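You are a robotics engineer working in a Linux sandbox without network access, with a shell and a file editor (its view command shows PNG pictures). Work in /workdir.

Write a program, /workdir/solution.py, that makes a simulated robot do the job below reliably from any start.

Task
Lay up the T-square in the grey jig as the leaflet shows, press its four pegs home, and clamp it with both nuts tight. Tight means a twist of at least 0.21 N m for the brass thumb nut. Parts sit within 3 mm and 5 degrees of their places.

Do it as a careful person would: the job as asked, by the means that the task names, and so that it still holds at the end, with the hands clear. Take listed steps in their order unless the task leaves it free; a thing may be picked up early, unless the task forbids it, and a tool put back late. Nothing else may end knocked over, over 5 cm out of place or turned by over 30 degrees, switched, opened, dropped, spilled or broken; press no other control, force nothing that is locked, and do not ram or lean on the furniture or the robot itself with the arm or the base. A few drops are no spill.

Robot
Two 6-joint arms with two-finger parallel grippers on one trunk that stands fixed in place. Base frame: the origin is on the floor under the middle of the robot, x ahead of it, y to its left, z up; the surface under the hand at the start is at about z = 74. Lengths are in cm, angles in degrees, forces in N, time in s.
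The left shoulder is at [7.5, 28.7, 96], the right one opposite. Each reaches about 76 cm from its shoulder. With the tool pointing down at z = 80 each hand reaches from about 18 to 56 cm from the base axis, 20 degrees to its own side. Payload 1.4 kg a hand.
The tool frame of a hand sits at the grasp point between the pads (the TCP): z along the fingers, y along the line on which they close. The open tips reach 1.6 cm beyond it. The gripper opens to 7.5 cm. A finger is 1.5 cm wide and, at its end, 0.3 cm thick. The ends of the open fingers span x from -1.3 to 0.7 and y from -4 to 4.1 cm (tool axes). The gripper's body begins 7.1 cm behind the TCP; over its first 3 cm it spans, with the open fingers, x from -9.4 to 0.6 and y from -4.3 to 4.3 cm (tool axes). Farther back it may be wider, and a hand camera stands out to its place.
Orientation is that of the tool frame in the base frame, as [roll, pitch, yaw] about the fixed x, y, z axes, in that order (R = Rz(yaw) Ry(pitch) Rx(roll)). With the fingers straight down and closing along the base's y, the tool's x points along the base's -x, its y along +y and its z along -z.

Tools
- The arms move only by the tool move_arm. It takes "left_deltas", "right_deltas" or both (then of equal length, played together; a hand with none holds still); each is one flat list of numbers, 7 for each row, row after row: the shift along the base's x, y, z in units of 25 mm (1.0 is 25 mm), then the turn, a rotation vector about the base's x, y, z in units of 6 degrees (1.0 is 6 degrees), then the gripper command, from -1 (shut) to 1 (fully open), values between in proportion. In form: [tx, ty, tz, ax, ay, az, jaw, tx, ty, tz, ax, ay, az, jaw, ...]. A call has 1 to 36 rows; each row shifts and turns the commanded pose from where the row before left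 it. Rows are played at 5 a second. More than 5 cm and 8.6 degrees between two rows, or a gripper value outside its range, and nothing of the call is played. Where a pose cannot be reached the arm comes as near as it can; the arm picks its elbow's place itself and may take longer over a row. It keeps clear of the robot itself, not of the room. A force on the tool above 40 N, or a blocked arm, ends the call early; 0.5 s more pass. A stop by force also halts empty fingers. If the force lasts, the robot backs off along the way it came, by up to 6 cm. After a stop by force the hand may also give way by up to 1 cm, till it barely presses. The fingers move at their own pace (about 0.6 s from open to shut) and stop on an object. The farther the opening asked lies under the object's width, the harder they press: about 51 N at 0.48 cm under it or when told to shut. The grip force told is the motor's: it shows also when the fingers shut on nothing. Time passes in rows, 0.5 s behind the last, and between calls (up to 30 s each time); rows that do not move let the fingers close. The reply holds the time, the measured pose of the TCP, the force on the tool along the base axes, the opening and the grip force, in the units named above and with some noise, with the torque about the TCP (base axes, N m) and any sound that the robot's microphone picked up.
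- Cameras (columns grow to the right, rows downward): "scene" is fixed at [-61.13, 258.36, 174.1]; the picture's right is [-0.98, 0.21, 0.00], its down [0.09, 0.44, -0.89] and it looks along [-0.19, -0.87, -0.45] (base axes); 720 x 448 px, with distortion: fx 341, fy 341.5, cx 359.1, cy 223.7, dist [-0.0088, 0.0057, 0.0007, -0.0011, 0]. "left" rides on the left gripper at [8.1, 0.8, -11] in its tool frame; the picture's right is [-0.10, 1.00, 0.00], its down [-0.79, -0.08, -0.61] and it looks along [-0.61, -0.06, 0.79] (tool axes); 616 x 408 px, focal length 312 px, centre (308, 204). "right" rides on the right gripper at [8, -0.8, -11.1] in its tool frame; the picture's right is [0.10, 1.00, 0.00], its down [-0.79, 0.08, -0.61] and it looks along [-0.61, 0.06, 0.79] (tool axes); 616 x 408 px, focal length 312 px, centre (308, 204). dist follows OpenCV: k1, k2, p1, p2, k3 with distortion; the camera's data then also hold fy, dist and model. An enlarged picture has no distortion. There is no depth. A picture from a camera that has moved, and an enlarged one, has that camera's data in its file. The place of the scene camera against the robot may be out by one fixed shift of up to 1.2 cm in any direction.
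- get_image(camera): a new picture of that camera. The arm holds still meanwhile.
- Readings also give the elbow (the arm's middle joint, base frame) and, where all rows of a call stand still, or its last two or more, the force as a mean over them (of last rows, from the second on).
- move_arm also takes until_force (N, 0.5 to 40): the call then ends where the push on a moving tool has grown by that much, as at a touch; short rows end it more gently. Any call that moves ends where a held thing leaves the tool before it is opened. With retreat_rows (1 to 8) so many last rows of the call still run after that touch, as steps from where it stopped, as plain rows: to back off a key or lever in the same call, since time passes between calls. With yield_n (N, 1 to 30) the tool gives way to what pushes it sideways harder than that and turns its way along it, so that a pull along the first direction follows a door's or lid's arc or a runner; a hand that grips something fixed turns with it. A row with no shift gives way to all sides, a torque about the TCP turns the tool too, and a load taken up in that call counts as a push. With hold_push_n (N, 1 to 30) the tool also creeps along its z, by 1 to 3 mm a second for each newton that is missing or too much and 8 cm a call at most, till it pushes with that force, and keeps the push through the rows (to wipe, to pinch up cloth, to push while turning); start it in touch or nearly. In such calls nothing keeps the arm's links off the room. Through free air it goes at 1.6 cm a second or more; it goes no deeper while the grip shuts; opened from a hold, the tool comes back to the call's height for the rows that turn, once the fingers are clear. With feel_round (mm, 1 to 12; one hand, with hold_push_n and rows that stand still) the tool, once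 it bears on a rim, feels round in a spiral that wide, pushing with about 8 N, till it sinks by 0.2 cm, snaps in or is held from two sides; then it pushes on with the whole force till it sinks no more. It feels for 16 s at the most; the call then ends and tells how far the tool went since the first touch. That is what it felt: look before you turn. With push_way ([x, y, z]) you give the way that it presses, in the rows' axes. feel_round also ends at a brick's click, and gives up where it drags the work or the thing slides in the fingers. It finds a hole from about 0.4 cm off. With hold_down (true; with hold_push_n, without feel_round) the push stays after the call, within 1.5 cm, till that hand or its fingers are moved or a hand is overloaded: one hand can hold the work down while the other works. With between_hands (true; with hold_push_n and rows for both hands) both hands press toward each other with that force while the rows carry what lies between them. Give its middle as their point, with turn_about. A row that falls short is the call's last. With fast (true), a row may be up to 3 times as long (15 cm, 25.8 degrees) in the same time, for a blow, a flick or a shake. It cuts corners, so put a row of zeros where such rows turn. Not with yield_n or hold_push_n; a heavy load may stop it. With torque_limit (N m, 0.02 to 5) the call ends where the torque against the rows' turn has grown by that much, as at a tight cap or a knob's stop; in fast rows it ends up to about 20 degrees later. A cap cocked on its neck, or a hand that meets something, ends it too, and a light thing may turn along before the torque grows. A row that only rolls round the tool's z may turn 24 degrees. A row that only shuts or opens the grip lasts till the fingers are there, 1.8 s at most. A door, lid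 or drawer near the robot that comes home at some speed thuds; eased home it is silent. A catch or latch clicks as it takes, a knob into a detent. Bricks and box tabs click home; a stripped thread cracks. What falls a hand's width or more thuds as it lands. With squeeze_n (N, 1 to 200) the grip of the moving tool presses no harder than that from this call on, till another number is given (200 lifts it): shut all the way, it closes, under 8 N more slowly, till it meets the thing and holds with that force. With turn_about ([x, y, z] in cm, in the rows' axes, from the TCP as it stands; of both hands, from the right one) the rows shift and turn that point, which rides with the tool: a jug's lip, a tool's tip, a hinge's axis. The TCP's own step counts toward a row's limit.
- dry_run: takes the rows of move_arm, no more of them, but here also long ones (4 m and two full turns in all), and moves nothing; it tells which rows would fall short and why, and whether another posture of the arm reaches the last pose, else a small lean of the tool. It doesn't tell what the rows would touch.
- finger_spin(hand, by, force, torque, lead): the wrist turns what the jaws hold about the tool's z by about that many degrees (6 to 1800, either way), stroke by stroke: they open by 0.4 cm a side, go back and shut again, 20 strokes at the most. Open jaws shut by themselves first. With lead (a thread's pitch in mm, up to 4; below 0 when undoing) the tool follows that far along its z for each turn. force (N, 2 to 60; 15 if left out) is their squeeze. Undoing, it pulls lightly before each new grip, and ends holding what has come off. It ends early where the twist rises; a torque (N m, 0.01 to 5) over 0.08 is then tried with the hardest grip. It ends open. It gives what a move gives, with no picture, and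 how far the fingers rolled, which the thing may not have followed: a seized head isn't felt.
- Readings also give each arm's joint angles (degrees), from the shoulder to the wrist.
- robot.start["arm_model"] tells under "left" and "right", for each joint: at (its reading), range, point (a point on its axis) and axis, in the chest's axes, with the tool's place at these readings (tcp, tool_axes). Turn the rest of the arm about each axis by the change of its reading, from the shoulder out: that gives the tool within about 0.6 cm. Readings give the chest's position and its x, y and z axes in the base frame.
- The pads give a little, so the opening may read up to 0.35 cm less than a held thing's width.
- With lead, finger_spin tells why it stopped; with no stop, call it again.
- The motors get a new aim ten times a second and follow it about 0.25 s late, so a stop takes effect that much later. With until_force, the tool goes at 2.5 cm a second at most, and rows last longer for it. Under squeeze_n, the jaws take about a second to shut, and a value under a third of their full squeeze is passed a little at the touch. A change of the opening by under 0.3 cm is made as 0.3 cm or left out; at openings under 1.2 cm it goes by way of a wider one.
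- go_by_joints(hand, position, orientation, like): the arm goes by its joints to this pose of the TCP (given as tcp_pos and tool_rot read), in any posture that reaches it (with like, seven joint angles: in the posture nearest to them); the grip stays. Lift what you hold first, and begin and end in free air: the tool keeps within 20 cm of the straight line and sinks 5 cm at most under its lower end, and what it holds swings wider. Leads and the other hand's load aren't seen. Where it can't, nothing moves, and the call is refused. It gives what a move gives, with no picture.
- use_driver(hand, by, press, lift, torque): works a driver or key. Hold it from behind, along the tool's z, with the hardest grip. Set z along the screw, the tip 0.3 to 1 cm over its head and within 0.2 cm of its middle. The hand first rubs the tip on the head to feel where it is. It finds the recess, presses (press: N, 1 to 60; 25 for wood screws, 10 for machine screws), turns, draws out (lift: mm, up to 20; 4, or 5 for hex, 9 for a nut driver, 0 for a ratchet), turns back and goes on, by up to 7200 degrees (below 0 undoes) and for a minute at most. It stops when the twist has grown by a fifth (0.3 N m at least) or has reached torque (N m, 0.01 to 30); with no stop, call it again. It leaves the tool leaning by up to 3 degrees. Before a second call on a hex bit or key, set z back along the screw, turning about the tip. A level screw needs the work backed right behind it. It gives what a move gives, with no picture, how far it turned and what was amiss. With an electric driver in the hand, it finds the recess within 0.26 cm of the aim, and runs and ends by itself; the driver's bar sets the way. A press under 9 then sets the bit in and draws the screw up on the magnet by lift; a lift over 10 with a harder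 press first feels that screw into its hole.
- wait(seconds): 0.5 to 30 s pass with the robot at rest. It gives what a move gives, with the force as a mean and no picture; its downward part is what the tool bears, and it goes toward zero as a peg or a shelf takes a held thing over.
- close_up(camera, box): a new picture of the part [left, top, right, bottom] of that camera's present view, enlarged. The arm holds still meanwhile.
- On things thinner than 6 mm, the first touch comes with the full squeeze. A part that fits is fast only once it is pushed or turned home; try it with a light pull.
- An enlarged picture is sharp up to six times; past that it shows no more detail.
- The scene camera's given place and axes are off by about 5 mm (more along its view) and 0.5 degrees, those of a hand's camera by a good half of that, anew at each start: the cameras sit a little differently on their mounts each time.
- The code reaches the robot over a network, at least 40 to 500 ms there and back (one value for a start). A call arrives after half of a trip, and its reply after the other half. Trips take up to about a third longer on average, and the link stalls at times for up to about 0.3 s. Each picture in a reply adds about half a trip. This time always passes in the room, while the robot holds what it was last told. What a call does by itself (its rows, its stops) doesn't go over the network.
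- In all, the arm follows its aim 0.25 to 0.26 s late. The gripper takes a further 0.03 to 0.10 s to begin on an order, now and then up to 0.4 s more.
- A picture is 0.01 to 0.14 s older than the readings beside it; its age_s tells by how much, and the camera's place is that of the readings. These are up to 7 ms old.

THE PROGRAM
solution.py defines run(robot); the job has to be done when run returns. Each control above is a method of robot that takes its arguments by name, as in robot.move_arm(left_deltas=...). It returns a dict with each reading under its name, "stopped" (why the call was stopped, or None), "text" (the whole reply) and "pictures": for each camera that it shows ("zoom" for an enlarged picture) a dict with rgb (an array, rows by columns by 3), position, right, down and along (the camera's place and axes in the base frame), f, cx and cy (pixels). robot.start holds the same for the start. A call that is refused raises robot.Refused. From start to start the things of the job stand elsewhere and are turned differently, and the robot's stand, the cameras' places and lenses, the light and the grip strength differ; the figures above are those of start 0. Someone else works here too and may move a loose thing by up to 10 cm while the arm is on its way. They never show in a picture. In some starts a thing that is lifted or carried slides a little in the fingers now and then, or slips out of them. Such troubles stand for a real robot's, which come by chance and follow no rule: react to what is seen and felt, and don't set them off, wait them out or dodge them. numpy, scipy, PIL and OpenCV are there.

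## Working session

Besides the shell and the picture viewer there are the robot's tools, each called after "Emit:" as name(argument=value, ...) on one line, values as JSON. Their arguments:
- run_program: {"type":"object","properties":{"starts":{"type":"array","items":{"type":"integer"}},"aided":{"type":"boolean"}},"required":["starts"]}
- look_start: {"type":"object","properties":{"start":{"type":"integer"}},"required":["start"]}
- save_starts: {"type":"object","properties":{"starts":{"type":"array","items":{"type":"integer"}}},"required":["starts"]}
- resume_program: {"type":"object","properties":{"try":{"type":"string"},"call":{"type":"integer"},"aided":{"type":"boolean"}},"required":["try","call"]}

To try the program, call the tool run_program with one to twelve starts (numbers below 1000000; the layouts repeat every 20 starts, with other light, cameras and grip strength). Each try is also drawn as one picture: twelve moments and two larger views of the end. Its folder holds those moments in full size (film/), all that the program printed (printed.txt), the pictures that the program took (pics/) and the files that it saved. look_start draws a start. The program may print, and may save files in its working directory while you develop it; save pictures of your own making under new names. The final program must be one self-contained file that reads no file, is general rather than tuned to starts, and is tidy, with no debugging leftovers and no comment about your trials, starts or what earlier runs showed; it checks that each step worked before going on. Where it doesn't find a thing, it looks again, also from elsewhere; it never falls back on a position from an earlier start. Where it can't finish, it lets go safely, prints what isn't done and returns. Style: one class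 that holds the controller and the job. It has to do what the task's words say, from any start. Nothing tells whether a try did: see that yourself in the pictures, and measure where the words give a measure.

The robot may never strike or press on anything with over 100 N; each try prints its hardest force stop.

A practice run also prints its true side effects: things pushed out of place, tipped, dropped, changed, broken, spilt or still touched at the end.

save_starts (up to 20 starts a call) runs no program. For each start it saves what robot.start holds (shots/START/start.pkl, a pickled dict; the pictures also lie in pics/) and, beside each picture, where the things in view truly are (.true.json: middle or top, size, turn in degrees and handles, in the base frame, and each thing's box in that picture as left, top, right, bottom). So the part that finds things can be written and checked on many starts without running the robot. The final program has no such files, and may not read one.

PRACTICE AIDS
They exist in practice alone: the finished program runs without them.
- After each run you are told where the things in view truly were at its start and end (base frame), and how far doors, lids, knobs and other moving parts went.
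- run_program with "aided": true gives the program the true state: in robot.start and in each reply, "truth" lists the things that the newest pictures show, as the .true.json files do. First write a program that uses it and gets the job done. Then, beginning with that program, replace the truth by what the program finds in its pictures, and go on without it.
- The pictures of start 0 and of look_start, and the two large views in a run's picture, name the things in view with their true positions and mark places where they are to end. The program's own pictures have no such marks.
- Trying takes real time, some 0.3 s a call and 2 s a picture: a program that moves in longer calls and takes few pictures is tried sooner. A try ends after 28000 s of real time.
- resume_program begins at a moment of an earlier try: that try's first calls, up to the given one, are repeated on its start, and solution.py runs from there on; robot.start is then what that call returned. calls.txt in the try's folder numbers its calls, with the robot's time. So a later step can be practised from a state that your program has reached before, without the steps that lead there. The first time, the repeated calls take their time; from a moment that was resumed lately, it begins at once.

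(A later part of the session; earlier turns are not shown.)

Emit:
run_program(starts=[200,201,202,203,204,205,206,207,208,209,210,211])

```text
start 200: the program ran to its end; ended at 1882 s after 1050 calls; force stops 0; side effects: none; picture: runs/062_start200/film.png
truly, at the start (base frame, cm): dark head cheek middle [54.5, 24.0, 76.3], turned -90.0 degrees; long stem middle [70.9, -6.5, 76.0], turned -90.0 degrees; red head cheek middle [54.5, 32.0, 76.1], turned -90.0 degrees; clamping bar middle [57.5, 16.2, 76.4], turned -90.0 degrees; filler block middle [67.5, -29.0, 76.0], turned -90.0 degrees; filler block middle [67.5, -37.0, 76.0], turned -90.0 degrees; brass thumb nut middle [49.5, -29.0, 75.6], turned -90.0 degrees; brass thumb nut middle [49.5, -37.0, 75.6], turned -90.0 degrees; birch peg middle [58.0, -32.0, 76.3], turned -90.0 degrees; birch peg middle [58.0, -36.5, 76.3], turned -90.0 degrees; birch peg middle [58.0, -41.0, 76.3], turned -90.0 degrees; squaring jig middle [54.3, -6.5, 78.4], turned -90.0 degrees; square board middle [58.5, -5.0, 74.9], turned -90.0 degrees
truly, at the end (base frame, cm): dark head cheek middle [54.4, 4.6, 78.0], turned -91.0 degrees; long stem middle [54.3, -7.6, 78.7], turned -90.0 degrees; red head cheek middle [54.4, 4.6, 79.2], turned -91.0 degrees; clamping bar middle [54.3, 4.6, 80.1], turned -91.0 degrees; filler block middle [59.2, 4.5, 78.7], turned -90.0 degrees; filler block middle [49.7, 4.6, 78.7], turned -91.0 degrees; brass thumb nut middle [64.2, 4.5, 81.5], turned -65.0 degrees; brass thumb nut middle [44.6, 4.7, 81.5], turned 155.0 degrees; birch peg middle [59.2, 4.5, 79.3], turned -47.0 degrees; birch peg middle [55.5, 4.6, 79.2], turned -46.0 degrees; birch peg middle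 [53.4, 4.6, 79.2], turned -46.0 degrees; birch peg middle [49.7, 4.6, 79.3], turned -15.0 degrees; squaring jig middle [54.3, -6.9, 78.4], turned -91.0 degrees; square board middle [58.5, -5.0, 74.9], turned -90.0 degrees
The T-square is laid up, pegged and clamped.

start 201: the program ran to its end; ended at 1601 s after 1032 calls; force stops 0; side effects: none; picture: runs/062_start201/film.png
truly, at the start (base frame, cm): dark head cheek middle [54.5, 24.0, 76.3], turned -90.0 degrees; long stem middle [70.9, -6.5, 76.0], turned -90.0 degrees; red head cheek middle [54.5, 32.0, 76.1], turned -90.0 degrees; clamping bar middle [57.5, 16.2, 76.4], turned -90.0 degrees; filler block middle [67.5, -29.0, 76.0], turned -90.0 degrees; filler block middle [67.5, -37.0, 76.0], turned -90.0 degrees; brass thumb nut middle [49.5, -29.0, 75.6], turned -90.0 degrees; brass thumb nut middle [49.5, -37.0, 75.6], turned -90.0 degrees; birch peg middle [58.0, -32.0, 76.3], turned -90.0 degrees; birch peg middle [58.0, -36.5, 76.3], turned -90.0 degrees; birch peg middle [58.0, -41.0, 76.3], turned -90.0 degrees; squaring jig middle [54.3, -6.5, 78.4], turned -90.0 degrees
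truly, at the end (base frame, cm): dark head cheek middle [54.3, 4.8, 78.0], turned -90.0 degrees; long stem middle [54.2, -7.3, 78.7], turned -90.0 degrees; red head cheek middle [54.3, 4.8, 79.2], turned -90.0 degrees; clamping bar middle [54.2, 4.9, 80.1], turned -90.0 degrees; filler block middle [59.1, 4.8, 78.7], turned -90.0 degrees; filler block middle [49.6, 4.8, 78.7], turned -90.0 degrees; brass thumb nut middle [64.1, 4.8, 81.5], turned -73.0 degrees; brass thumb nut middle [44.5, 4.9, 81.5], turned 151.0 degrees; birch peg middle [59.1, 4.8, 79.3], turned -46.0 degrees; birch peg middle [55.3, 4.8, 79.2], turned -46.0 degrees; birch peg middle [53.2, 4.8, 79.2], turned -46.0 degrees; birch peg middle [49.5, 4.9, 79.3], turned -16.0 degrees; squaring jig middle [54.2, -6.7, 78.4], turned -90.0 degrees; square board middle [58.5, -5.0, 74.9], turned -90.0 degrees
While trying to set the near nut on: the nut does not lie flat in its place.
The T-square is laid up, pegged and clamped.

start 202: the program ran to its end; ended at 1631 s after 1087 calls; force stops 0; side effects: none; picture: runs/062_start202/film.png
truly, at the start (base frame, cm): dark head cheek middle [54.5, 24.0, 76.3], turned -90.0 degrees; long stem middle [70.9, -6.5, 76.0], turned -90.0 degrees; red head cheek middle [54.5, 32.0, 76.1], turned -90.0 degrees; clamping bar middle [57.5, 16.2, 76.4], turned -90.0 degrees; filler block middle [67.5, -29.0, 76.0], turned -90.0 degrees; filler block middle [67.5, -37.0, 76.0], turned -90.0 degrees; brass thumb nut middle [49.5, -29.0, 75.6], turned -90.0 degrees; brass thumb nut middle [49.5, -37.0, 75.6], turned -90.0 degrees; birch peg middle [58.0, -27.5, 76.3], turned -90.0 degrees; birch peg middle [58.0, -32.0, 76.3], turned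 -90.0 degrees; birch peg middle [58.0, -36.5, 76.3], turned -90.0 degrees; birch peg middle [58.0, -41.0, 76.3], turned -90.0 degrees; squaring jig middle [54.3, -6.5, 78.4], turned -90.0 degrees; square board middle [58.5, -5.0, 74.9], turned -90.0 degrees
truly, at the end (base frame, cm): dark head cheek middle [54.0, 4.8, 78.0], turned -90.0 degrees; long stem middle [54.1, -7.3, 78.7], turned -90.0 degrees; red head cheek middle [54.0, 4.8, 79.2], turned -90.0 degrees; clamping bar middle [54.0, 4.7, 80.1], turned -90.0 degrees; filler block middle [58.8, 4.8, 78.7], turned -90.0 degrees; filler block middle [49.3, 4.8, 78.7], turned -90.0 degrees; brass thumb nut middle [63.9, 4.8, 81.5], turned -93.0 degrees; brass thumb nut middle [44.3, 4.8, 81.5], turned -128.0 degrees; birch peg middle [58.8, 4.8, 79.2], turned -50.0 degrees; birch peg middle [55.1, 4.8, 79.2], turned -55.0 degrees; birch peg middle [53.0, 4.8, 79.2], turned -32.0 degrees; birch peg middle [49.3, 4.8, 79.2], turned -17.0 degrees; squaring jig middle [54.1, -6.7, 78.4], turned -90.0 degrees; square board middle [58.5, -5.0, 74.9], turned -90.0 degrees
The T-square is laid up, pegged and clamped.

start 203: the program ran to its end; ended at 1881 s after 986 calls; force stops 0; side effects: none; picture: runs/062_start203/film.png
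truly, at the start (base frame, cm): dark head cheek middle [54.5, 24.0, 76.3], turned -90.0 degrees; long stem middle [70.9, -6.5, 76.0], turned -90.0 degrees; red head cheek middle [54.5, 32.0, 76.1], turned -90.0 degrees; clamping bar middle [57.5, 16.2, 76.4], turned -90.0 degrees; filler block middle [67.5, -29.0, 76.0], turned -90.0 degrees; filler block middle [67.5, -37.0, 76.0], turned -90.0 degrees; brass thumb nut middle [49.5, -29.0, 75.6], turned -90.0 degrees; brass thumb nut middle [49.5, -37.0, 75.6], turned -90.0 degrees; birch peg middle [58.0, -32.0, 76.3], turned -90.0 degrees; birch peg middle [58.0, -36.5, 76.3], turned -90.0 degrees; birch peg middle [58.0, -41.0, 76.3], turned -90.0 degrees; squaring jig middle [54.3, -6.5, 78.4], turned -90.0 degrees; square board middle [58.5, -5.0, 74.9], turned -90.0 degrees
truly, at the end (base frame, cm): dark head cheek middle [54.0, 4.9, 78.0], turned -90.0 degrees; long stem middle [54.1, -7.2, 78.7], turned -90.0 degrees; red head cheek middle [54.0, 4.9, 79.2], turned -90.0 degrees; clamping bar middle [53.9, 5.0, 80.1], turned -90.0 degrees; filler block middle [58.8, 5.0, 78.7], turned -89.0 degrees; filler block middle [49.3, 4.9, 78.7], turned -90.0 degrees; brass thumb nut middle [63.8, 5.0, 81.5], turned -70.0 degrees; brass thumb nut middle [44.2, 4.9, 81.5], turned 135.0 degrees; birch peg middle [58.8, 5.0, 79.2], turned -46.0 degrees; birch peg middle [55.1, 4.9, 79.2], turned -46.0 degrees; birch peg middle [53.0, 4.9, 79.2], turned -46.0 degrees; birch peg middle [49.3, 4.9, 79.2], turned -16.0 degrees; squaring jig middle [54.1, -6.5, 78.4], turned -90.0 degrees; square board middle [58.5, -5.0, 74.9], turned -90.0 degrees
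The T-square is laid up, pegged and clamped.

start 204: the program ran to its end; ended at 1580 s after 1035 calls; force stops 0; side effects: none; picture: runs/062_start204/film.png
truly, at the start (base frame, cm): dark head cheek middle [54.5, 24.0, 76.3], turned -90.0 degrees; long stem middle [70.9, -6.5, 76.0], turned -90.0 degrees; red head cheek middle [54.5, 32.0, 76.1], turned -90.0 degrees; clamping bar middle [57.5, 16.2, 76.4], turned -90.0 degrees; filler block middle [67.5, -29.0, 76.0], turned -90.0 degrees; filler block middle [67.5, -37.0, 76.0], turned -90.0 degrees; brass thumb nut middle [49.5, -29.0, 75.6], turned -90.0 degrees; brass thumb nut middle [49.5, -37.0, 75.6], turned -90.0 degrees; birch peg middle [58.0, -32.0, 76.3], turned -90.0 degrees; birch peg middle [58.0, -36.5, 76.3], turned -90.0 degrees; birch peg middle [58.0, -41.0, 76.3], turned -90.0 degrees; squaring jig middle [54.3, -6.5, 78.4], turned -90.0 degrees; square board middle [58.5, -5.0, 74.9], turned -90.0 degrees
truly, at the end (base frame, cm): dark head cheek middle [54.3, 4.9, 78.0], turned -90.0 degrees; long stem middle [54.2, -7.3, 78.7], turned -90.0 degrees; red head cheek middle [54.3, 4.8, 79.2], turned -90.0 degrees; clamping bar middle [54.1, 4.9, 80.1], turned -90.0 degrees; filler block middle [59.0, 4.8, 78.7], turned -90.0 degrees; filler block middle [49.5, 4.9, 78.7], turned -90.0 degrees; brass thumb nut middle [64.0, 4.9, 81.5], turned -81.0 degrees; brass thumb nut middle [44.4, 4.9, 81.5], turned 174.0 degrees; birch peg middle [59.0, 4.9, 79.3], turned -47.0 degrees; birch peg middle [55.3, 4.9, 79.2], turned -48.0 degrees; birch peg middle [53.2, 4.9, 79.2], turned -47.0 degrees; birch peg middle [49.5, 4.9, 79.2], turned -17.0 degrees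; squaring jig middle [54.2, -6.6, 78.4], turned -90.0 degrees; square board middle [58.5, -5.0, 74.9], turned -90.0 degrees
The T-square is laid up, pegged and clamped.

start 205: the program ran to its end; ended at 1472 s after 956 calls; force stops 0; side effects: none; picture: runs/062_start205/film.png
truly, at the start (base frame, cm): dark head cheek middle [54.5, 24.0, 76.3], turned -90.0 degrees; long stem middle [70.9, -6.5, 76.0], turned -90.0 degrees; red head cheek middle [54.5, 32.0, 76.1], turned -90.0 degrees; clamping bar middle [57.5, 16.2, 76.4], turned -90.0 degrees; filler block middle [67.5, -29.0, 76.0], turned -90.0 degrees; filler block middle [67.5, -37.0, 76.0], turned -90.0 degrees; brass thumb nut middle [49.5, -29.0, 75.6], turned -90.0 degrees; brass thumb nut middle [49.5, -37.0, 75.6], turned -90.0 degrees; birch peg middle [58.0, -27.5, 76.3], turned -90.0 degrees; birch peg middle [58.0, -32.0, 76.3], turned -90.0 degrees; birch peg middle [58.0, -36.5, 76.3], turned -90.0 degrees; birch peg middle [58.0, -41.0, 76.3], turned -90.0 degrees; squaring jig middle [54.3, -6.5, 78.4], turned -90.0 degrees; square board middle [58.5, -5.0, 74.9], turned -90.0 degrees
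truly, at the end (base frame, cm): dark head cheek middle [54.1, 4.9, 78.0], turned -90.0 degrees; long stem middle [54.1, -7.2, 78.7], turned -90.0 degrees; red head cheek middle [54.1, 4.9, 79.2], turned -90.0 degrees; clamping bar middle [54.1, 4.8, 80.1], turned -90.0 degrees; filler block middle [58.9, 4.9, 78.7], turned -90.0 degrees; filler block middle [49.4, 4.9, 78.7], turned -90.0 degrees; brass thumb nut middle [63.9, 4.9, 81.5], turned -89.0 degrees; brass thumb nut middle [44.3, 4.9, 81.5], turned 142.0 degrees; birch peg middle [58.9, 4.9, 79.2], turned -47.0 degrees; birch peg middle [55.2, 4.9, 79.3], turned -32.0 degrees; birch peg middle [53.1, 4.9, 79.3], turned -47.0 degrees; birch peg middle [49.4, 4.9, 79.2], turned -16.0 degrees; squaring jig middle [54.1, -6.6, 78.4], turned -90.0 degrees; square board middle [58.5, -5.0, 74.9], turned -90.0 degrees
The T-square is laid up, pegged and clamped.

start 206: the program ran to its end; ended at 1564 s after 1050 calls; force stops 0; side effects: none; picture: runs/062_start206/film.png
truly, at the start (base frame, cm): dark head cheek middle [54.5, 24.0, 76.3], turned -90.0 degrees; long stem middle [70.9, -6.5, 76.0], turned -90.0 degrees; red head cheek middle [54.5, 32.0, 76.1], turned -90.0 degrees; clamping bar middle [57.5, 16.2, 76.4], turned -90.0 degrees; filler block middle [67.5, -29.0, 76.0], turned -90.0 degrees; filler block middle [67.5, -37.0, 76.0], turned -90.0 degrees; brass thumb nut middle [49.5, -29.0, 75.6], turned -90.0 degrees; brass thumb nut middle [49.5, -37.0, 75.6], turned -90.0 degrees; birch peg middle [58.0, -27.5, 76.3], turned -90.0 degrees; birch peg middle [58.0, -32.0, 76.3], turned -90.0 degrees; birch peg middle [58.0, -36.5, 76.3], turned -90.0 degrees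; birch peg middle [58.0, -41.0, 76.3], turned -90.0 degrees; squaring jig middle [54.3, -6.5, 78.4], turned -90.0 degrees; square board middle [58.5, -5.0, 74.9], turned -90.0 degrees
truly, at the end (base frame, cm): dark head cheek middle [54.3, 4.7, 78.0], turned -91.0 degrees; long stem middle [54.2, -7.4, 78.7], turned -91.0 degrees; red head cheek middle [54.2, 4.7, 79.2], turned -91.0 degrees; clamping bar middle [54.2, 4.6, 80.1], turned -91.0 degrees; filler block middle [59.0, 4.6, 78.7], turned -91.0 degrees; filler block middle [49.5, 4.7, 78.7], turned -91.0 degrees; brass thumb nut middle [64.1, 4.6, 81.5], turned -65.0 degrees; brass thumb nut middle [44.5, 4.8, 81.5], turned -136.0 degrees; birch peg middle [59.0, 4.6, 79.2], turned -48.0 degrees; birch peg middle [55.3, 4.7, 79.2], turned -48.0 degrees; birch peg middle [53.2, 4.7, 79.2], turned -47.0 degrees; birch peg middle [49.5, 4.7, 79.2], turned -17.0 degrees; squaring jig middle [54.2, -6.8, 78.4], turned -91.0 degrees; square board middle [58.5, -5.0, 74.9], turned -90.0 degrees
While trying to set the near nut on: the nut does not lie flat in its place.
The T-square is laid up, pegged and clamped.

start 207: the program ran to its end; ended at 1423 s after 922 calls; force stops 0; side effects: none; picture: runs/062_start207/film.png
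truly, at the start (base frame, cm): dark head cheek middle [54.5, 24.0, 76.3], turned -90.0 degrees; long stem middle [70.9, -6.5, 76.0], turned -90.0 degrees; red head cheek middle [54.5, 32.0, 76.1], turned -90.0 degrees; clamping bar middle [57.5, 16.2, 76.4], turned -90.0 degrees; filler block middle [67.5, -29.0, 76.0], turned -90.0 degrees; filler block middle [67.5, -37.0, 76.0], turned -90.0 degrees; brass thumb nut middle [49.5, -29.0, 75.6], turned -90.0 degrees; brass thumb nut middle [49.5, -37.0, 75.6], turned -90.0 degrees; birch peg middle [58.0, -27.5, 76.3], turned -90.0 degrees; birch peg middle [58.0, -32.0, 76.3], turned -90.0 degrees; birch peg middle [58.0, -36.5, 76.3], turned -90.0 degrees; birch peg middle [58.0, -41.0, 76.3], turned -90.0 degrees; squaring jig middle [54.3, -6.5, 78.4], turned -90.0 degrees; square board middle [58.5, -5.0, 74.9], turned -90.0 degrees
truly, at the end (base frame, cm): dark head cheek middle [54.3, 4.9, 78.0], turned -90.0 degrees; long stem middle [54.3, -7.2, 78.7], turned -90.0 degrees; red head cheek middle [54.3, 4.9, 79.2], turned -90.0 degrees; clamping bar middle [54.2, 4.8, 80.1], turned -90.0 degrees; filler block middle [59.1, 4.9, 78.7], turned -90.0 degrees; filler block middle [49.6, 4.9, 78.7], turned -90.0 degrees; brass thumb nut middle [64.1, 4.9, 81.5], turned -92.0 degrees; brass thumb nut middle [44.5, 4.9, 81.5], turned 144.0 degrees; birch peg middle [59.0, 4.9, 79.3], turned -48.0 degrees; birch peg middle [55.3, 4.9, 79.2], turned -49.0 degrees; birch peg middle [53.2, 4.9, 79.2], turned -42.0 degrees; birch peg middle [49.5, 4.9, 79.2], turned -18.0 degrees; squaring jig middle [54.3, -6.6, 78.4], turned -90.0 degrees; square board middle [58.5, -5.0, 74.9], turned -90.0 degrees
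The T-square is laid up, pegged and clamped.

start 208: the program ran to its end; ended at 1832 s after 1094 calls; force stops 0; side effects: none; picture: runs/062_start208/film.png
truly, at the start (base frame, cm): dark head cheek middle [54.5, 24.0, 76.3], turned -90.0 degrees; long stem middle [70.9, -6.5, 76.0], turned -90.0 degrees; red head cheek middle [54.5, 32.0, 76.1], turned -90.0 degrees; clamping bar middle [57.5, 16.2, 76.4], turned -90.0 degrees; filler block middle [67.5, -29.0, 76.0], turned -90.0 degrees; filler block middle [67.5, -37.0, 76.0], turned -90.0 degrees; brass thumb nut middle [49.5, -29.0, 75.6], turned -90.0 degrees; brass thumb nut middle [49.5, -37.0, 75.6], turned -90.0 degrees; birch peg middle [58.0, -27.5, 76.3], turned -90.0 degrees; birch peg middle [58.0, -32.0, 76.3], turned -90.0 degrees; birch peg middle [58.0, -36.5, 76.3], turned -90.0 degrees; birch peg middle [58.0, -41.0, 76.3], turned -90.0 degrees; squaring jig middle [54.3, -6.5, 78.4], turned -90.0 degrees; square board middle [58.5, -5.0, 74.9], turned -90.0 degrees
truly, at the end (base frame, cm): dark head cheek middle [54.2, 4.9, 78.0], turned -90.0 degrees; long stem middle [54.1, -7.2, 78.7], turned -90.0 degrees; red head cheek middle [54.2, 4.9, 79.2], turned -90.0 degrees; clamping bar middle [54.1, 5.0, 80.1], turned -90.0 degrees; filler block middle [58.9, 4.9, 78.7], turned -90.0 degrees; filler block middle [49.4, 4.9, 78.7], turned -90.0 degrees; brass thumb nut middle [64.0, 4.9, 81.5], turned -91.0 degrees; brass thumb nut middle [44.4, 5.0, 81.5], turned 147.0 degrees; birch peg middle [59.0, 4.9, 79.2], turned -48.0 degrees; birch peg middle [55.2, 4.9, 79.3], turned -49.0 degrees; birch peg middle [53.1, 4.9, 79.2], turned -44.0 degrees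; birch peg middle [49.4, 4.9, 79.2], turned -16.0 degrees; squaring jig middle [54.1, -6.6, 78.4], turned -90.0 degrees; square board middle [58.5, -5.0, 74.9], turned -90.0 degrees
The T-square is laid up, pegged and clamped.

start 209: the program ran to its end; ended at 1534 s after 1029 calls; force stops 0; side effects: none; picture: runs/062_start209/film.png
truly, at the start (base frame, cm): dark head cheek middle [54.5, 24.0, 76.3], turned -90.0 degrees; long stem middle [70.9, -6.5, 76.0], turned -90.0 degrees; red head cheek middle [54.5, 32.0, 76.1], turned -90.0 degrees; clamping bar middle [57.5, 16.2, 76.4], turned -90.0 degrees; filler block middle [67.5, -29.0, 76.0], turned -90.0 degrees; filler block middle [67.5, -37.0, 76.0], turned -90.0 degrees; brass thumb nut middle [49.5, -29.0, 75.6], turned -90.0 degrees; brass thumb nut middle [49.5, -37.0, 75.6], turned -90.0 degrees; birch peg middle [58.0, -32.0, 76.3], turned -90.0 degrees; birch peg middle [58.0, -36.5, 76.3], turned -90.0 degrees; birch peg middle [58.0, -41.0, 76.3], turned -90.0 degrees; squaring jig middle [54.3, -6.5, 78.4], turned -90.0 degrees; square board middle [58.5, -5.0, 74.9], turned -90.0 degrees
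truly, at the end (base frame, cm): dark head cheek middle [54.4, 4.8, 78.0], turned -90.0 degrees; long stem middle [54.3, -7.3, 78.7], turned -90.0 degrees; red head cheek middle [54.4, 4.8, 79.2], turned -90.0 degrees; clamping bar middle [54.3, 4.9, 80.1], turned -90.0 degrees; filler block middle [59.2, 4.7, 78.7], turned -90.0 degrees; filler block middle [49.7, 4.8, 78.7], turned -91.0 degrees; brass thumb nut middle [64.2, 4.7, 81.5], turned -84.0 degrees; brass thumb nut middle [44.6, 4.9, 81.5], turned 149.0 degrees; birch peg middle [59.2, 4.8, 79.2], turned -47.0 degrees; birch peg middle [55.5, 4.8, 79.3], turned -48.0 degrees; birch peg middle [53.4, 4.8, 79.2], turned -47.0 degrees; birch peg middle [49.7, 4.8, 79.3], turned -17.0 degrees; squaring jig middle [54.3, -6.7, 78.4], turned -90.0 degrees; square board middle [58.5, -5.0, 74.9], turned -90.0 degrees
The T-square is laid up, pegged and clamped.

start 210: the program ran to its end; ended at 1681 s after 1084 calls; force stops 0; side effects: none; picture: runs/062_start210/film.png
truly, at the start (base frame, cm): dark head cheek middle [54.5, 24.0, 76.3], turned -90.0 degrees; long stem middle [70.9, -6.5, 76.0], turned -90.0 degrees; red head cheek middle [54.5, 32.0, 76.1], turned -90.0 degrees; clamping bar middle [57.5, 16.2, 76.4], turned -90.0 degrees; filler block middle [67.5, -29.0, 76.0], turned -90.0 degrees; filler block middle [67.5, -37.0, 76.0], turned -90.0 degrees; brass thumb nut middle [49.5, -29.0, 75.6], turned -90.0 degrees; brass thumb nut middle [49.5, -37.0, 75.6], turned -90.0 degrees; birch peg middle [58.0, -27.5, 76.3], turned -90.0 degrees; birch peg middle [58.0, -32.0, 76.3], turned -90.0 degrees; birch peg middle [58.0, -36.5, 76.3], turned -90.0 degrees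; birch peg middle [58.0, -41.0, 76.3], turned -90.0 degrees; squaring jig middle [54.3, -6.5, 78.4], turned -90.0 degrees; square board middle [58.5, -5.0, 74.9], turned -90.0 degrees
truly, at the end (base frame, cm): dark head cheek middle [54.2, 4.9, 78.0], turned -91.0 degrees; long stem middle [54.1, -7.3, 78.7], turned -91.0 degrees; red head cheek middle [54.2, 4.9, 79.2], turned -91.0 degrees; clamping bar middle [54.1, 4.9, 80.1], turned -91.0 degrees; filler block middle [59.0, 4.8, 78.7], turned -90.0 degrees; filler block middle [49.5, 4.9, 78.7], turned -91.0 degrees; brass thumb nut middle [64.0, 4.8, 81.5], turned -77.0 degrees; brass thumb nut middle [44.4, 5.0, 81.5], turned 150.0 degrees; birch peg middle [59.0, 4.8, 79.2], turned -38.0 degrees; birch peg middle [55.3, 4.9, 79.3], turned -46.0 degrees; birch peg middle [53.2, 4.9, 79.2], turned -46.0 degrees; birch peg middle [49.5, 4.9, 79.2], turned -16.0 degrees; squaring jig middle [54.1, -6.6, 78.4], turned -91.0 degrees; square board middle [58.5, -5.0, 74.9], turned -90.0 degrees
The T-square is laid up, pegged and clamped.

start 211: the program ran to its end; ended at 1807 s after 1159 calls; force stops 0; side effects: none; picture: runs/062_start211/film.png
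truly, at the start (base frame, cm): dark head cheek middle [54.5, 24.0, 76.3], turned -90.0 degrees; long stem middle [70.9, -6.5, 76.0], turned -90.0 degrees; red head cheek middle [54.5, 32.0, 76.1], turned -90.0 degrees; clamping bar middle [57.5, 16.2, 76.4], turned -90.0 degrees; filler block middle [67.5, -29.0, 76.0], turned -90.0 degrees; filler block middle [67.5, -37.0, 76.0], turned -90.0 degrees; brass thumb nut middle [49.5, -29.0, 75.6], turned -90.0 degrees; brass thumb nut middle [49.5, -37.0, 75.6], turned -90.0 degrees; birch peg middle [58.0, -32.0, 76.3], turned -90.0 degrees; birch peg middle [58.0, -36.5, 76.3], turned -90.0 degrees; birch peg middle [58.0, -41.0, 76.3], turned -90.0 degrees; squaring jig middle [54.3, -6.5, 78.4], turned -90.0 degrees; square board middle [58.5, -5.0, 74.9], turned -90.0 degrees
truly, at the end (base frame, cm): dark head cheek middle [54.3, 4.7, 78.0], turned -90.0 degrees; long stem middle [54.2, -7.4, 78.7], turned -90.0 degrees; red head cheek middle [54.2, 4.7, 79.2], turned -90.0 degrees; clamping bar middle [54.2, 4.7, 80.1], turned -91.0 degrees; filler block middle [59.0, 4.7, 78.7], turned -90.0 degrees; filler block middle [49.5, 4.8, 78.7], turned -90.0 degrees; brass thumb nut middle [64.1, 4.7, 81.5], turned -66.0 degrees; brass thumb nut middle [44.5, 4.8, 81.5], turned 151.0 degrees; birch peg middle [59.0, 4.7, 79.3], turned -45.0 degrees; birch peg middle [55.3, 4.7, 79.2], turned -46.0 degrees; birch peg middle [53.2, 4.8, 79.2], turned -58.0 degrees; birch peg middle [49.5, 4.8, 79.2], turned -14.0 degrees; squaring jig middle [54.2, -6.7, 78.4], turned -90.0 degrees; square board middle [58.5, -5.0, 74.9], turned -90.0 degrees
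While trying to lay the near filler: the filler does not lie flat in its place.
The T-square is laid up, pegged and clamped.
```

```bash
cd /workdir; for s in 201 206 211; do echo == $s; grep -n -B14 -A14 "MISHAP" runs/062_start$s/log.txt | cut -c1-150; done
```

```text
== 201
327-## STEP 18 set the near nut on cpu 139 real 00:48:40 rss 325
328-  grip nut 1.0 right [-0.3  0.   0.5] 2 at [ 48.9 -37.5  74.9] 0
329-   see [645] r nut 0.70/7 [-0.03  0.13  0.11 -0.06  0.03  1.78]
330-   see [648] r nut 0.76/7 [-0.02  0.06  0.09 -0.07  0.01  5.22]
331-  pick calls 641-651 18s
332-   see [653] r nut 0.76/7 [ 0.03 -0.01 -0.06  0.04  0.1  -0.2 ]
333-   see [657] r jig 0.80/7 [-0.29  0.08 -0.28  0.08  0.08 -0.38]
334-   see [657] r nut 0.76/7 [ 0.03 -0.   -0.05 -0.    0.04 -0.35]
335-   see [661] r jig 0.77/7 [-0.06 -0.    0.01  0.02 -0.    0.  ]
336-   see [661] r nut 0.78/7 [ 0.01  0.   -0.02 -0.07  0.37 -0.34]
337-  line_up calls 653-661 12s 1.0719471955614954
338-   see [665] r jig 0.76/7 [-0.02 -0.03 -0.04  0.03 -1.29  0.05]
339-   see [665] r nut 0.76/7 [-0.    0.    0.   -0.05 -0.15 -0.39]
340-  off_seat nut [0.1  0.64] [ 0.04  0.09  0.64 -0.5   1.28  0.79]
341:!! MISHAP 665 RuntimeError('the nut does not lie flat in its place') ['lay', 'insert']
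342-   see [672] r jig 0.78/7 [ 0.07  0.13  0.16  0.13  1.04 -0.01]
343-   see [672] r nut 0.75/7 [-0.   -0.    0.01 -0.    0.06 -0.41]
344-   see [678] r jig 0.77/7 [-0.   -0.09 -0.09 -0.07  0.18 -0.08]
345-   see [678] r nut 0.75/7 [ 0.    0.   -0.   -0.    0.06 -0.41]
346-   see [688] r jig 0.76/7 [ 0.09 -0.05  0.01  0.03 -0.03 -0.07]
347-   see [688] r nut 0.76/7 [-0.    0.    0.01  0.02 -0.03 -0.42]
348-  line_up calls 668-688 28s 0.7116594024243669
349-   see [692] r jig 0.78/7 [-0.12  0.03  0.   -0.19 -0.61  0.4 ]
350-   see [692] r nut 0.79/7 [ 0.    0.    0.01  0.15 -0.14 -0.43]
351-  off_seat nut [0.1  0.18] [-0.1  -0.01  0.18  0.49  0.36  0.68]
352-   see [697] r jig 0.79/7 [ 0.02 -0.04  0.04  0.13  0.59 -0.25]
353-   see [697] r nut 0.79/7 [-0.   -0.01  0.03 -0.   -0.    3.64]
354-  off_seat nut [0.01 0.03] [-0.   -0.01  0.03 -0.   -0.    3.64]
355-  IN nut [-9.8  11.5   6.55] -30.0 
== 206
343-   see [671] r nut 0.75/7 [-0.2  -0.03  0.07 -0.15  0.06  5.77]
344-   see [674] r nut 0.84/7 [ 0.04  0.09  0.01 -0.06  0.02  6.29]
345-  pick calls 667-680 22s
346-   see [682] r nut 0.85/7 [-0.05  0.01 -0.08  0.05  0.09 -0.06]
347-   see [686] r jig 0.74/7 [-0.19 -0.04 -0.48  0.42 -0.16 -1.04]
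348-   see [686] r nut 0.86/7 [-0.01  0.    0.01  0.02  0.07 -0.04]
349-   see [691] r jig 0.73/7 [-0.02  0.15 -0.02  0.19 -0.15  0.12]
350-   see [691] r nut 0.86/3 [ 0.    0.   -0.01  0.01  0.03 -0.04]
351-   see [699] r jig 0.74/7 [0.01 0.03 0.05 0.11 0.06 0.02]
352-   see [699] r nut 0.87/3 [-0.    0.    0.   -0.03  0.    0.  ]
353-  line_up calls 682-699 26s 1.0303567320647797
354-   see [703] r jig 0.72/7 [-0.07 -0.06 -0.3  -0.11  0.26 -0.01]
355-   see [703] r nut 0.88/3 [ 0.01  0.   -0.01 -0.02  0.15 -0.  ]
356-  off_seat nut [0.12 0.69] [ 0.09  0.07  0.69  0.33 -0.24 -0.37]
357:!! MISHAP 703 RuntimeError('the nut does not lie flat in its place') ['lay', 'insert']
358-   see [710] r jig 0.74/7 [ 0.12  0.08  0.36  0.2  -0.33  0.1 ]
359-   see [710] r nut 0.87/3 [-0.01 -0.    0.01 -0.02 -0.03  0.01]
360-   see [714] r jig 0.73/7 [-0.02 -0.06 -0.09 -0.06  0.04 -0.21]
361-   see [714] r nut 0.87/3 [ 0.01 -0.   -0.01 -0.02  0.08 -0.  ]
362-  line_up calls 706-714 7s 0.8922217014118651
363-   see [718] r jig 0.74/7 [ 0.02 -0.08 -0.08  0.09  0.31  0.02]
364-   see [718] r nut 0.87/3 [ 0.01  0.   -0.01 -0.09  0.58  0.09]
365-  off_seat nut [0.09 0.16] [-0.09 -0.01  0.16 -0.04  0.53  0.06]
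366-   see [723] r jig 0.73/7 [ 0.11  0.02  0.17 -0.08 -0.31 -0.11]
367-   see [723] r nut 0.80/7 [ 0.05 -0.03  0.03  0.   -0.   -0.62]
368-  off_seat nut [0.06 0.03] [ 0.05 -0.03  0.03  0.   -0.   -0.62]
369-  IN nut [-9.8  11.5   6.55] 60.0 
370-== checkpoint 19 call 723 t 988.5
371-## STEP 19 run the far nut down cpu 145 real 00:51:13 rss 334
== 211
115-   see [235] r filler 0.73/7 [-0.11  0.02 -0.1  -0.03 -0.2  -0.14]
116-   see [240] r jig 0.76/7 [-0.02 -0.01  0.05  0.23 -0.09 -0.28]
117-   see [240] r filler 0.80/7 [ 0.01  0.   -0.03  0.01  0.1  -0.  ]
118-   see [249] r jig 0.77/7 [-0.14  0.17  0.04  0.   -0.    0.3 ]
119-   see [249] r filler 0.77/7 [ 0.    0.   -0.   -0.    0.01 -0.02]
120-   see [254] r jig 0.76/7 [ 0.07 -0.05  0.01  0.04 -0.01 -0.07]
121-   see [254] r filler 0.78/7 [-0.01  0.    0.01  0.02 -0.01 -0.02]
122-   see [259] r jig 0.76/7 [ 0.06 -0.07 -0.01 -0.   -0.02 -0.18]
123-   see [259] r filler 0.76/7 [ 0.    0.   -0.   -0.02  0.01 -0.01]
124-  line_up calls 235-259 30s 1.1415524095806986
125-   see [264] r jig 0.74/7 [-0.09 -0.03 -0.18 -0.15  0.22  0.09]
126-   see [264] r filler 0.56/7 [ 0.17  0.09 -0.84 -0.5  -0.81 -0.06]
127-   see [264] r filler 0.72/7 [-0.01 -0.   -0.04  0.09  1.14  0.02]
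128-  off_seat filler [0.16 0.82] [-0.13  0.05  0.63  0.09  3.96  0.45]
129:!! MISHAP 264 RuntimeError('the filler does not lie flat in its place') ['lay_filler', 'lay', 'insert']
130-   see [272] r jig 0.76/7 [-0.02  0.17  0.24  0.22 -0.22  0.06]
131-   see [272] r filler 0.77/7 [-0.04  0.    0.04  0.05  0.53 -0.05]
132-   see [278] r jig 0.73/7 [-0.02 -0.01 -0.04  0.02  0.04  0.07]
133-   see [278] r filler 0.74/7 [-0.   -0.   -0.    0.02  0.06 -0.03]
134-  line_up calls 267-278 9s 0.8833677594360202
135-   see [283] r jig 0.72/7 [-0.1   0.06 -0.11 -0.02  0.19  0.16]
136-   see [283] r filler 0.75/7 [ 0.04 -0.   -0.04 -0.04 -0.26  0.13]
137-  off_seat filler [0.07 0.29] [ 0.07  0.01  0.24 -0.25 -0.95 -0.39]
138-   see [289] r jig 0.77/7 [ 0.19 -0.09  0.18 -0.15 -0.21 -0.21]
139-   see [289] r filler 0.85/7 [ 0.02  0.01 -0.   -0.   -0.   -0.39]
140-  off_seat filler [ 0.03 -0.  ] [ 0.02  0.01 -0.   -0.   -0.   -0.39]
141-  IN filler [-4.79 11.51  3.55] -0.39 
142-== checkpoint 07 call 289 t 424.6
143-## STEP 7 lay the red cheek cpu 60 real 00:34:32 rss 313
```

```bash
cd /workdir; awk '/tighten the far/,0' runs/062_start200/log.txt | cut -c1-150 | head -70
```

```text
## STEP 22 tighten the far nut cpu 137 real 01:18:06 rss 330
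   see [967] l nut 0.87/3 [-0.21 -0.22 -0.   -0.36 -0.26 -6.66]
   sw 970 2101 0.8 0.1 2.69 [ 0.12 -0.04 -0.05] [ 3.1 -2.1 -0.7] 0.05
   sw 971 2101 1.8 0.7 2.69 [ 0.16 -0.01 -0.06] [ 3.3 -0.9 -1.1] 0.1
   sw 972 2101 2.8 1.4 2.69 [ 0.22  0.02 -0.08] [ 2.6 -1.6  0.1] 0.12
   sw 973 2101 3.8 2.8 2.69 [ 0.19 -0.01 -0.07] [ 4.7 -2.8  0.8] 0.14
   sw 974 2101 5.8 4.0 2.69 [ 0.3   0.09 -0.07] [ 2.8 -1.6  0.9] 0.18
   sw 975 2101 6.8 5.6 2.69 [ 0.12 -0.08 -0.07] [ 4.2 -2.5  0.1] 0.11
   sw 976 2101 8.8 7.4 2.69 [ 0.31  0.08 -0.07] [ 3.5 -2.9 -0.1] 0.15
   sw 977 2101 11.8 10.1 2.69 [ 0.33  0.1  -0.07] [ 2.6 -2.   0. ] 0.22
   sw 978 2101 14.8 13.3 2.69 [ 0.34  0.1  -0.09] [ 3.7 -1.7  0.3] 0.2
   sw 979 2101 17.8 16.2 2.69 [ 0.33  0.08 -0.1 ] [ 4.3 -2.2  0.5] 0.21
   sw 980 2101 20.8 19.3 2.69 [ 0.33  0.09 -0.1 ] [ 3.7 -1.9  1. ] 0.24
   sw 981 2101 23.8 22.5 2.69 [ 0.34  0.05 -0.07] [ 3.4 -2.   0.4] 0.24
   sw 982 2101 26.8 25.4 2.69 [ 0.34  0.06 -0.06] [ 3.3 -2.1 -0.4] 0.24
   sw 983 2101 29.8 28.2 2.69 [ 0.33  0.06 -0.07] [ 3.2 -2.6  0.1] 0.23
   sw 984 2101 32.8 30.9 2.69 [ 0.32  0.04 -0.1 ] [ 2.2 -1.5  0.4] 0.28
   sw 985 2101 35.8 33.9 2.69 [ 0.33  0.03 -0.1 ] [ 2.7 -2.  -0.7] 0.25
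   sw 986 2101 38.8 37.1 2.69 [ 0.31  0.06 -0.11] [ 4.  -2.5 -0.3] 0.24
   sw 987 2101 41.8 39.9 2.69 [ 0.32  0.05 -0.09] [-0.1 -1.3 -2. ] 0.31
   sw 988 2101 44.8 43.1 2.69 [ 0.33  0.04 -0.09] [-0.6 -0.4 -3.8] 0.31
   sw 989 2101 47.8 45.9 2.69 [ 0.31  0.05 -0.09] [-1.1 -0.7 -5.3] 0.32
   sw 990 2101 50.8 48.9 2.69 [ 0.29  0.06 -0.13] [-2.   0.2 -3.9] 0.32
   sw 991 2101 53.8 52.0 2.69 [ 0.27  0.06 -0.3 ] [-3.7  2.8 -0.4] 0.27
   sw 992 2101 56.8 54.7 2.69 [ 0.27  0.07 -0.06] [-1.8  0.8 -4.7] 0.35
   sw 993 2101 59.8 57.5 2.69 [ 0.25  0.07 -0.26] [-2.6  1.1  0.4] 0.34
   sw 994 2101 62.8 60.8 2.69 [ 0.27  0.08 -0.28] [-4.2  2.1 -1.1] 0.37
   sw 995 2101 65.8 63.9 2.69 [ 0.26  0.07 -0.29] [-3.9  0.5 -0.6] 0.36
   sw 996 2101 68.8 66.8 2.69 [ 0.27  0.08 -0.3 ] [-4.   0.5 -0.1] 0.43
   sw 997 2101 71.8 69.8 2.69 [ 0.27  0.09 -0.29] [-4.4  0.  -0.3] 0.46
   see [1002] l jig 0.72/7 [ 0.23 -0.02  0.05 -0.7  -0.67  0.72]
   see [1002] l nut 0.89/3 [ 0.01  0.    0.01 -0.13  0.1   9.76]
  height nut 0.01 5.8 snap
== checkpoint 23 call 1002 t 1796.0
## STEP 23 tighten the near nut cpu 142 real 01:20:54 rss 330
   see [1007] l nut 0.87/3 [-0.11 -0.08  0.01  0.01  0.26 -6.5 ]
   sw 1010 2215 0.8 -0.1 2.87 [0.03 0.01 0.03] [ 1.9 -1.1  0. ] 0.15
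   sw 1011 2215 1.8 0.2 2.87 [0.02 0.06 0.02] [ 2.4 -1.   0.5] 0.26
   sw 1012 2215 2.8 1.5 2.87 [0.01 0.02 0.03] [ 1.8 -0.9  0. ] 0.3
   sw 1013 2215 4.8 3.5 2.86 [0.02 0.03 0.03] [ 1.3 -2.6  1.3] 0.25
   sw 1014 2215 7.8 7.1 2.82 [0.04 0.   0.01] [ 2.6 -1.9  0.7] 0.14
   sw 1015 2215 10.8 10.1 2.81 [ 0.04  0.03 -0.  ] [ 2.3 -1.5 -0.5] 0.08
   sw 1016 2215 13.8 14.3 2.74 [0.03 0.05 0.01] [ 2.6 -2.4  1.5] -0.1
   sw 1017 2215 16.8 16.3 2.7 [ 0.05  0.03 -0.  ] [ 2.7 -2.6  0.6] 0.13
   sw 1018 2215 17.8 16.7 2.69 [ 0.04  0.06 -0.02] [ 2.2 -1.5  0.5] 0.2
   sw 1019 2215 18.8 17.4 2.69 [ 0.05  0.01 -0.02] [ 2.8 -1.6  1.8] 0.3
   sw 1020 2215 19.8 18.0 2.69 [ 0.04  0.06 -0.03] [ 2.8 -0.6  1.3] 0.32
   sw 1021 2215 20.8 19.0 2.69 [ 0.06  0.02 -0.07] [-0.8  0.1 -0.2] 0.41
   sw 1022 2215 22.8 20.1 2.69 [ 0.05  0.07 -0.03] [ 2.6 -2.2  2.2] 0.51
   see [1027] l jig 0.77/7 [ 0.05  0.02 -0.16  0.06  0.57 -0.44]
   see [1027] l nut 0.84/7 [-0.02 -0.02  0.04  0.14 -0.07 -8.9 ]
  height nut 0.04 5.8 snap
== checkpoint 24 call 1027 t 1833.9
## STEP 24 slide the jig back cpu 145 real 01:22:22 rss 330
   see [1030] l jig 0.78/7 [-0.07  0.06 -0.02 -0.24 -0.12  0.09]
   see [1034] r jig 0.75/7 [-0.08 -0.06  0.08  0.69  0.2   0.13]
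   see [1042] l jig 0.76/7 [ 0.08 -0.29  0.01 -0.65 -0.43 -0.38]
  slide_jig calls 1027-1042 30s
  jig [53.89 -7.02 74.94] -0.7 goal [53.82 -6.7  74.9 ] -0.4
== checkpoint 25 call 1042 t 1864.2
## STEP 25 take the hands away cpu 149 real 01:23:13 rss 330
## END 1050 1882.3 148.590853267
```

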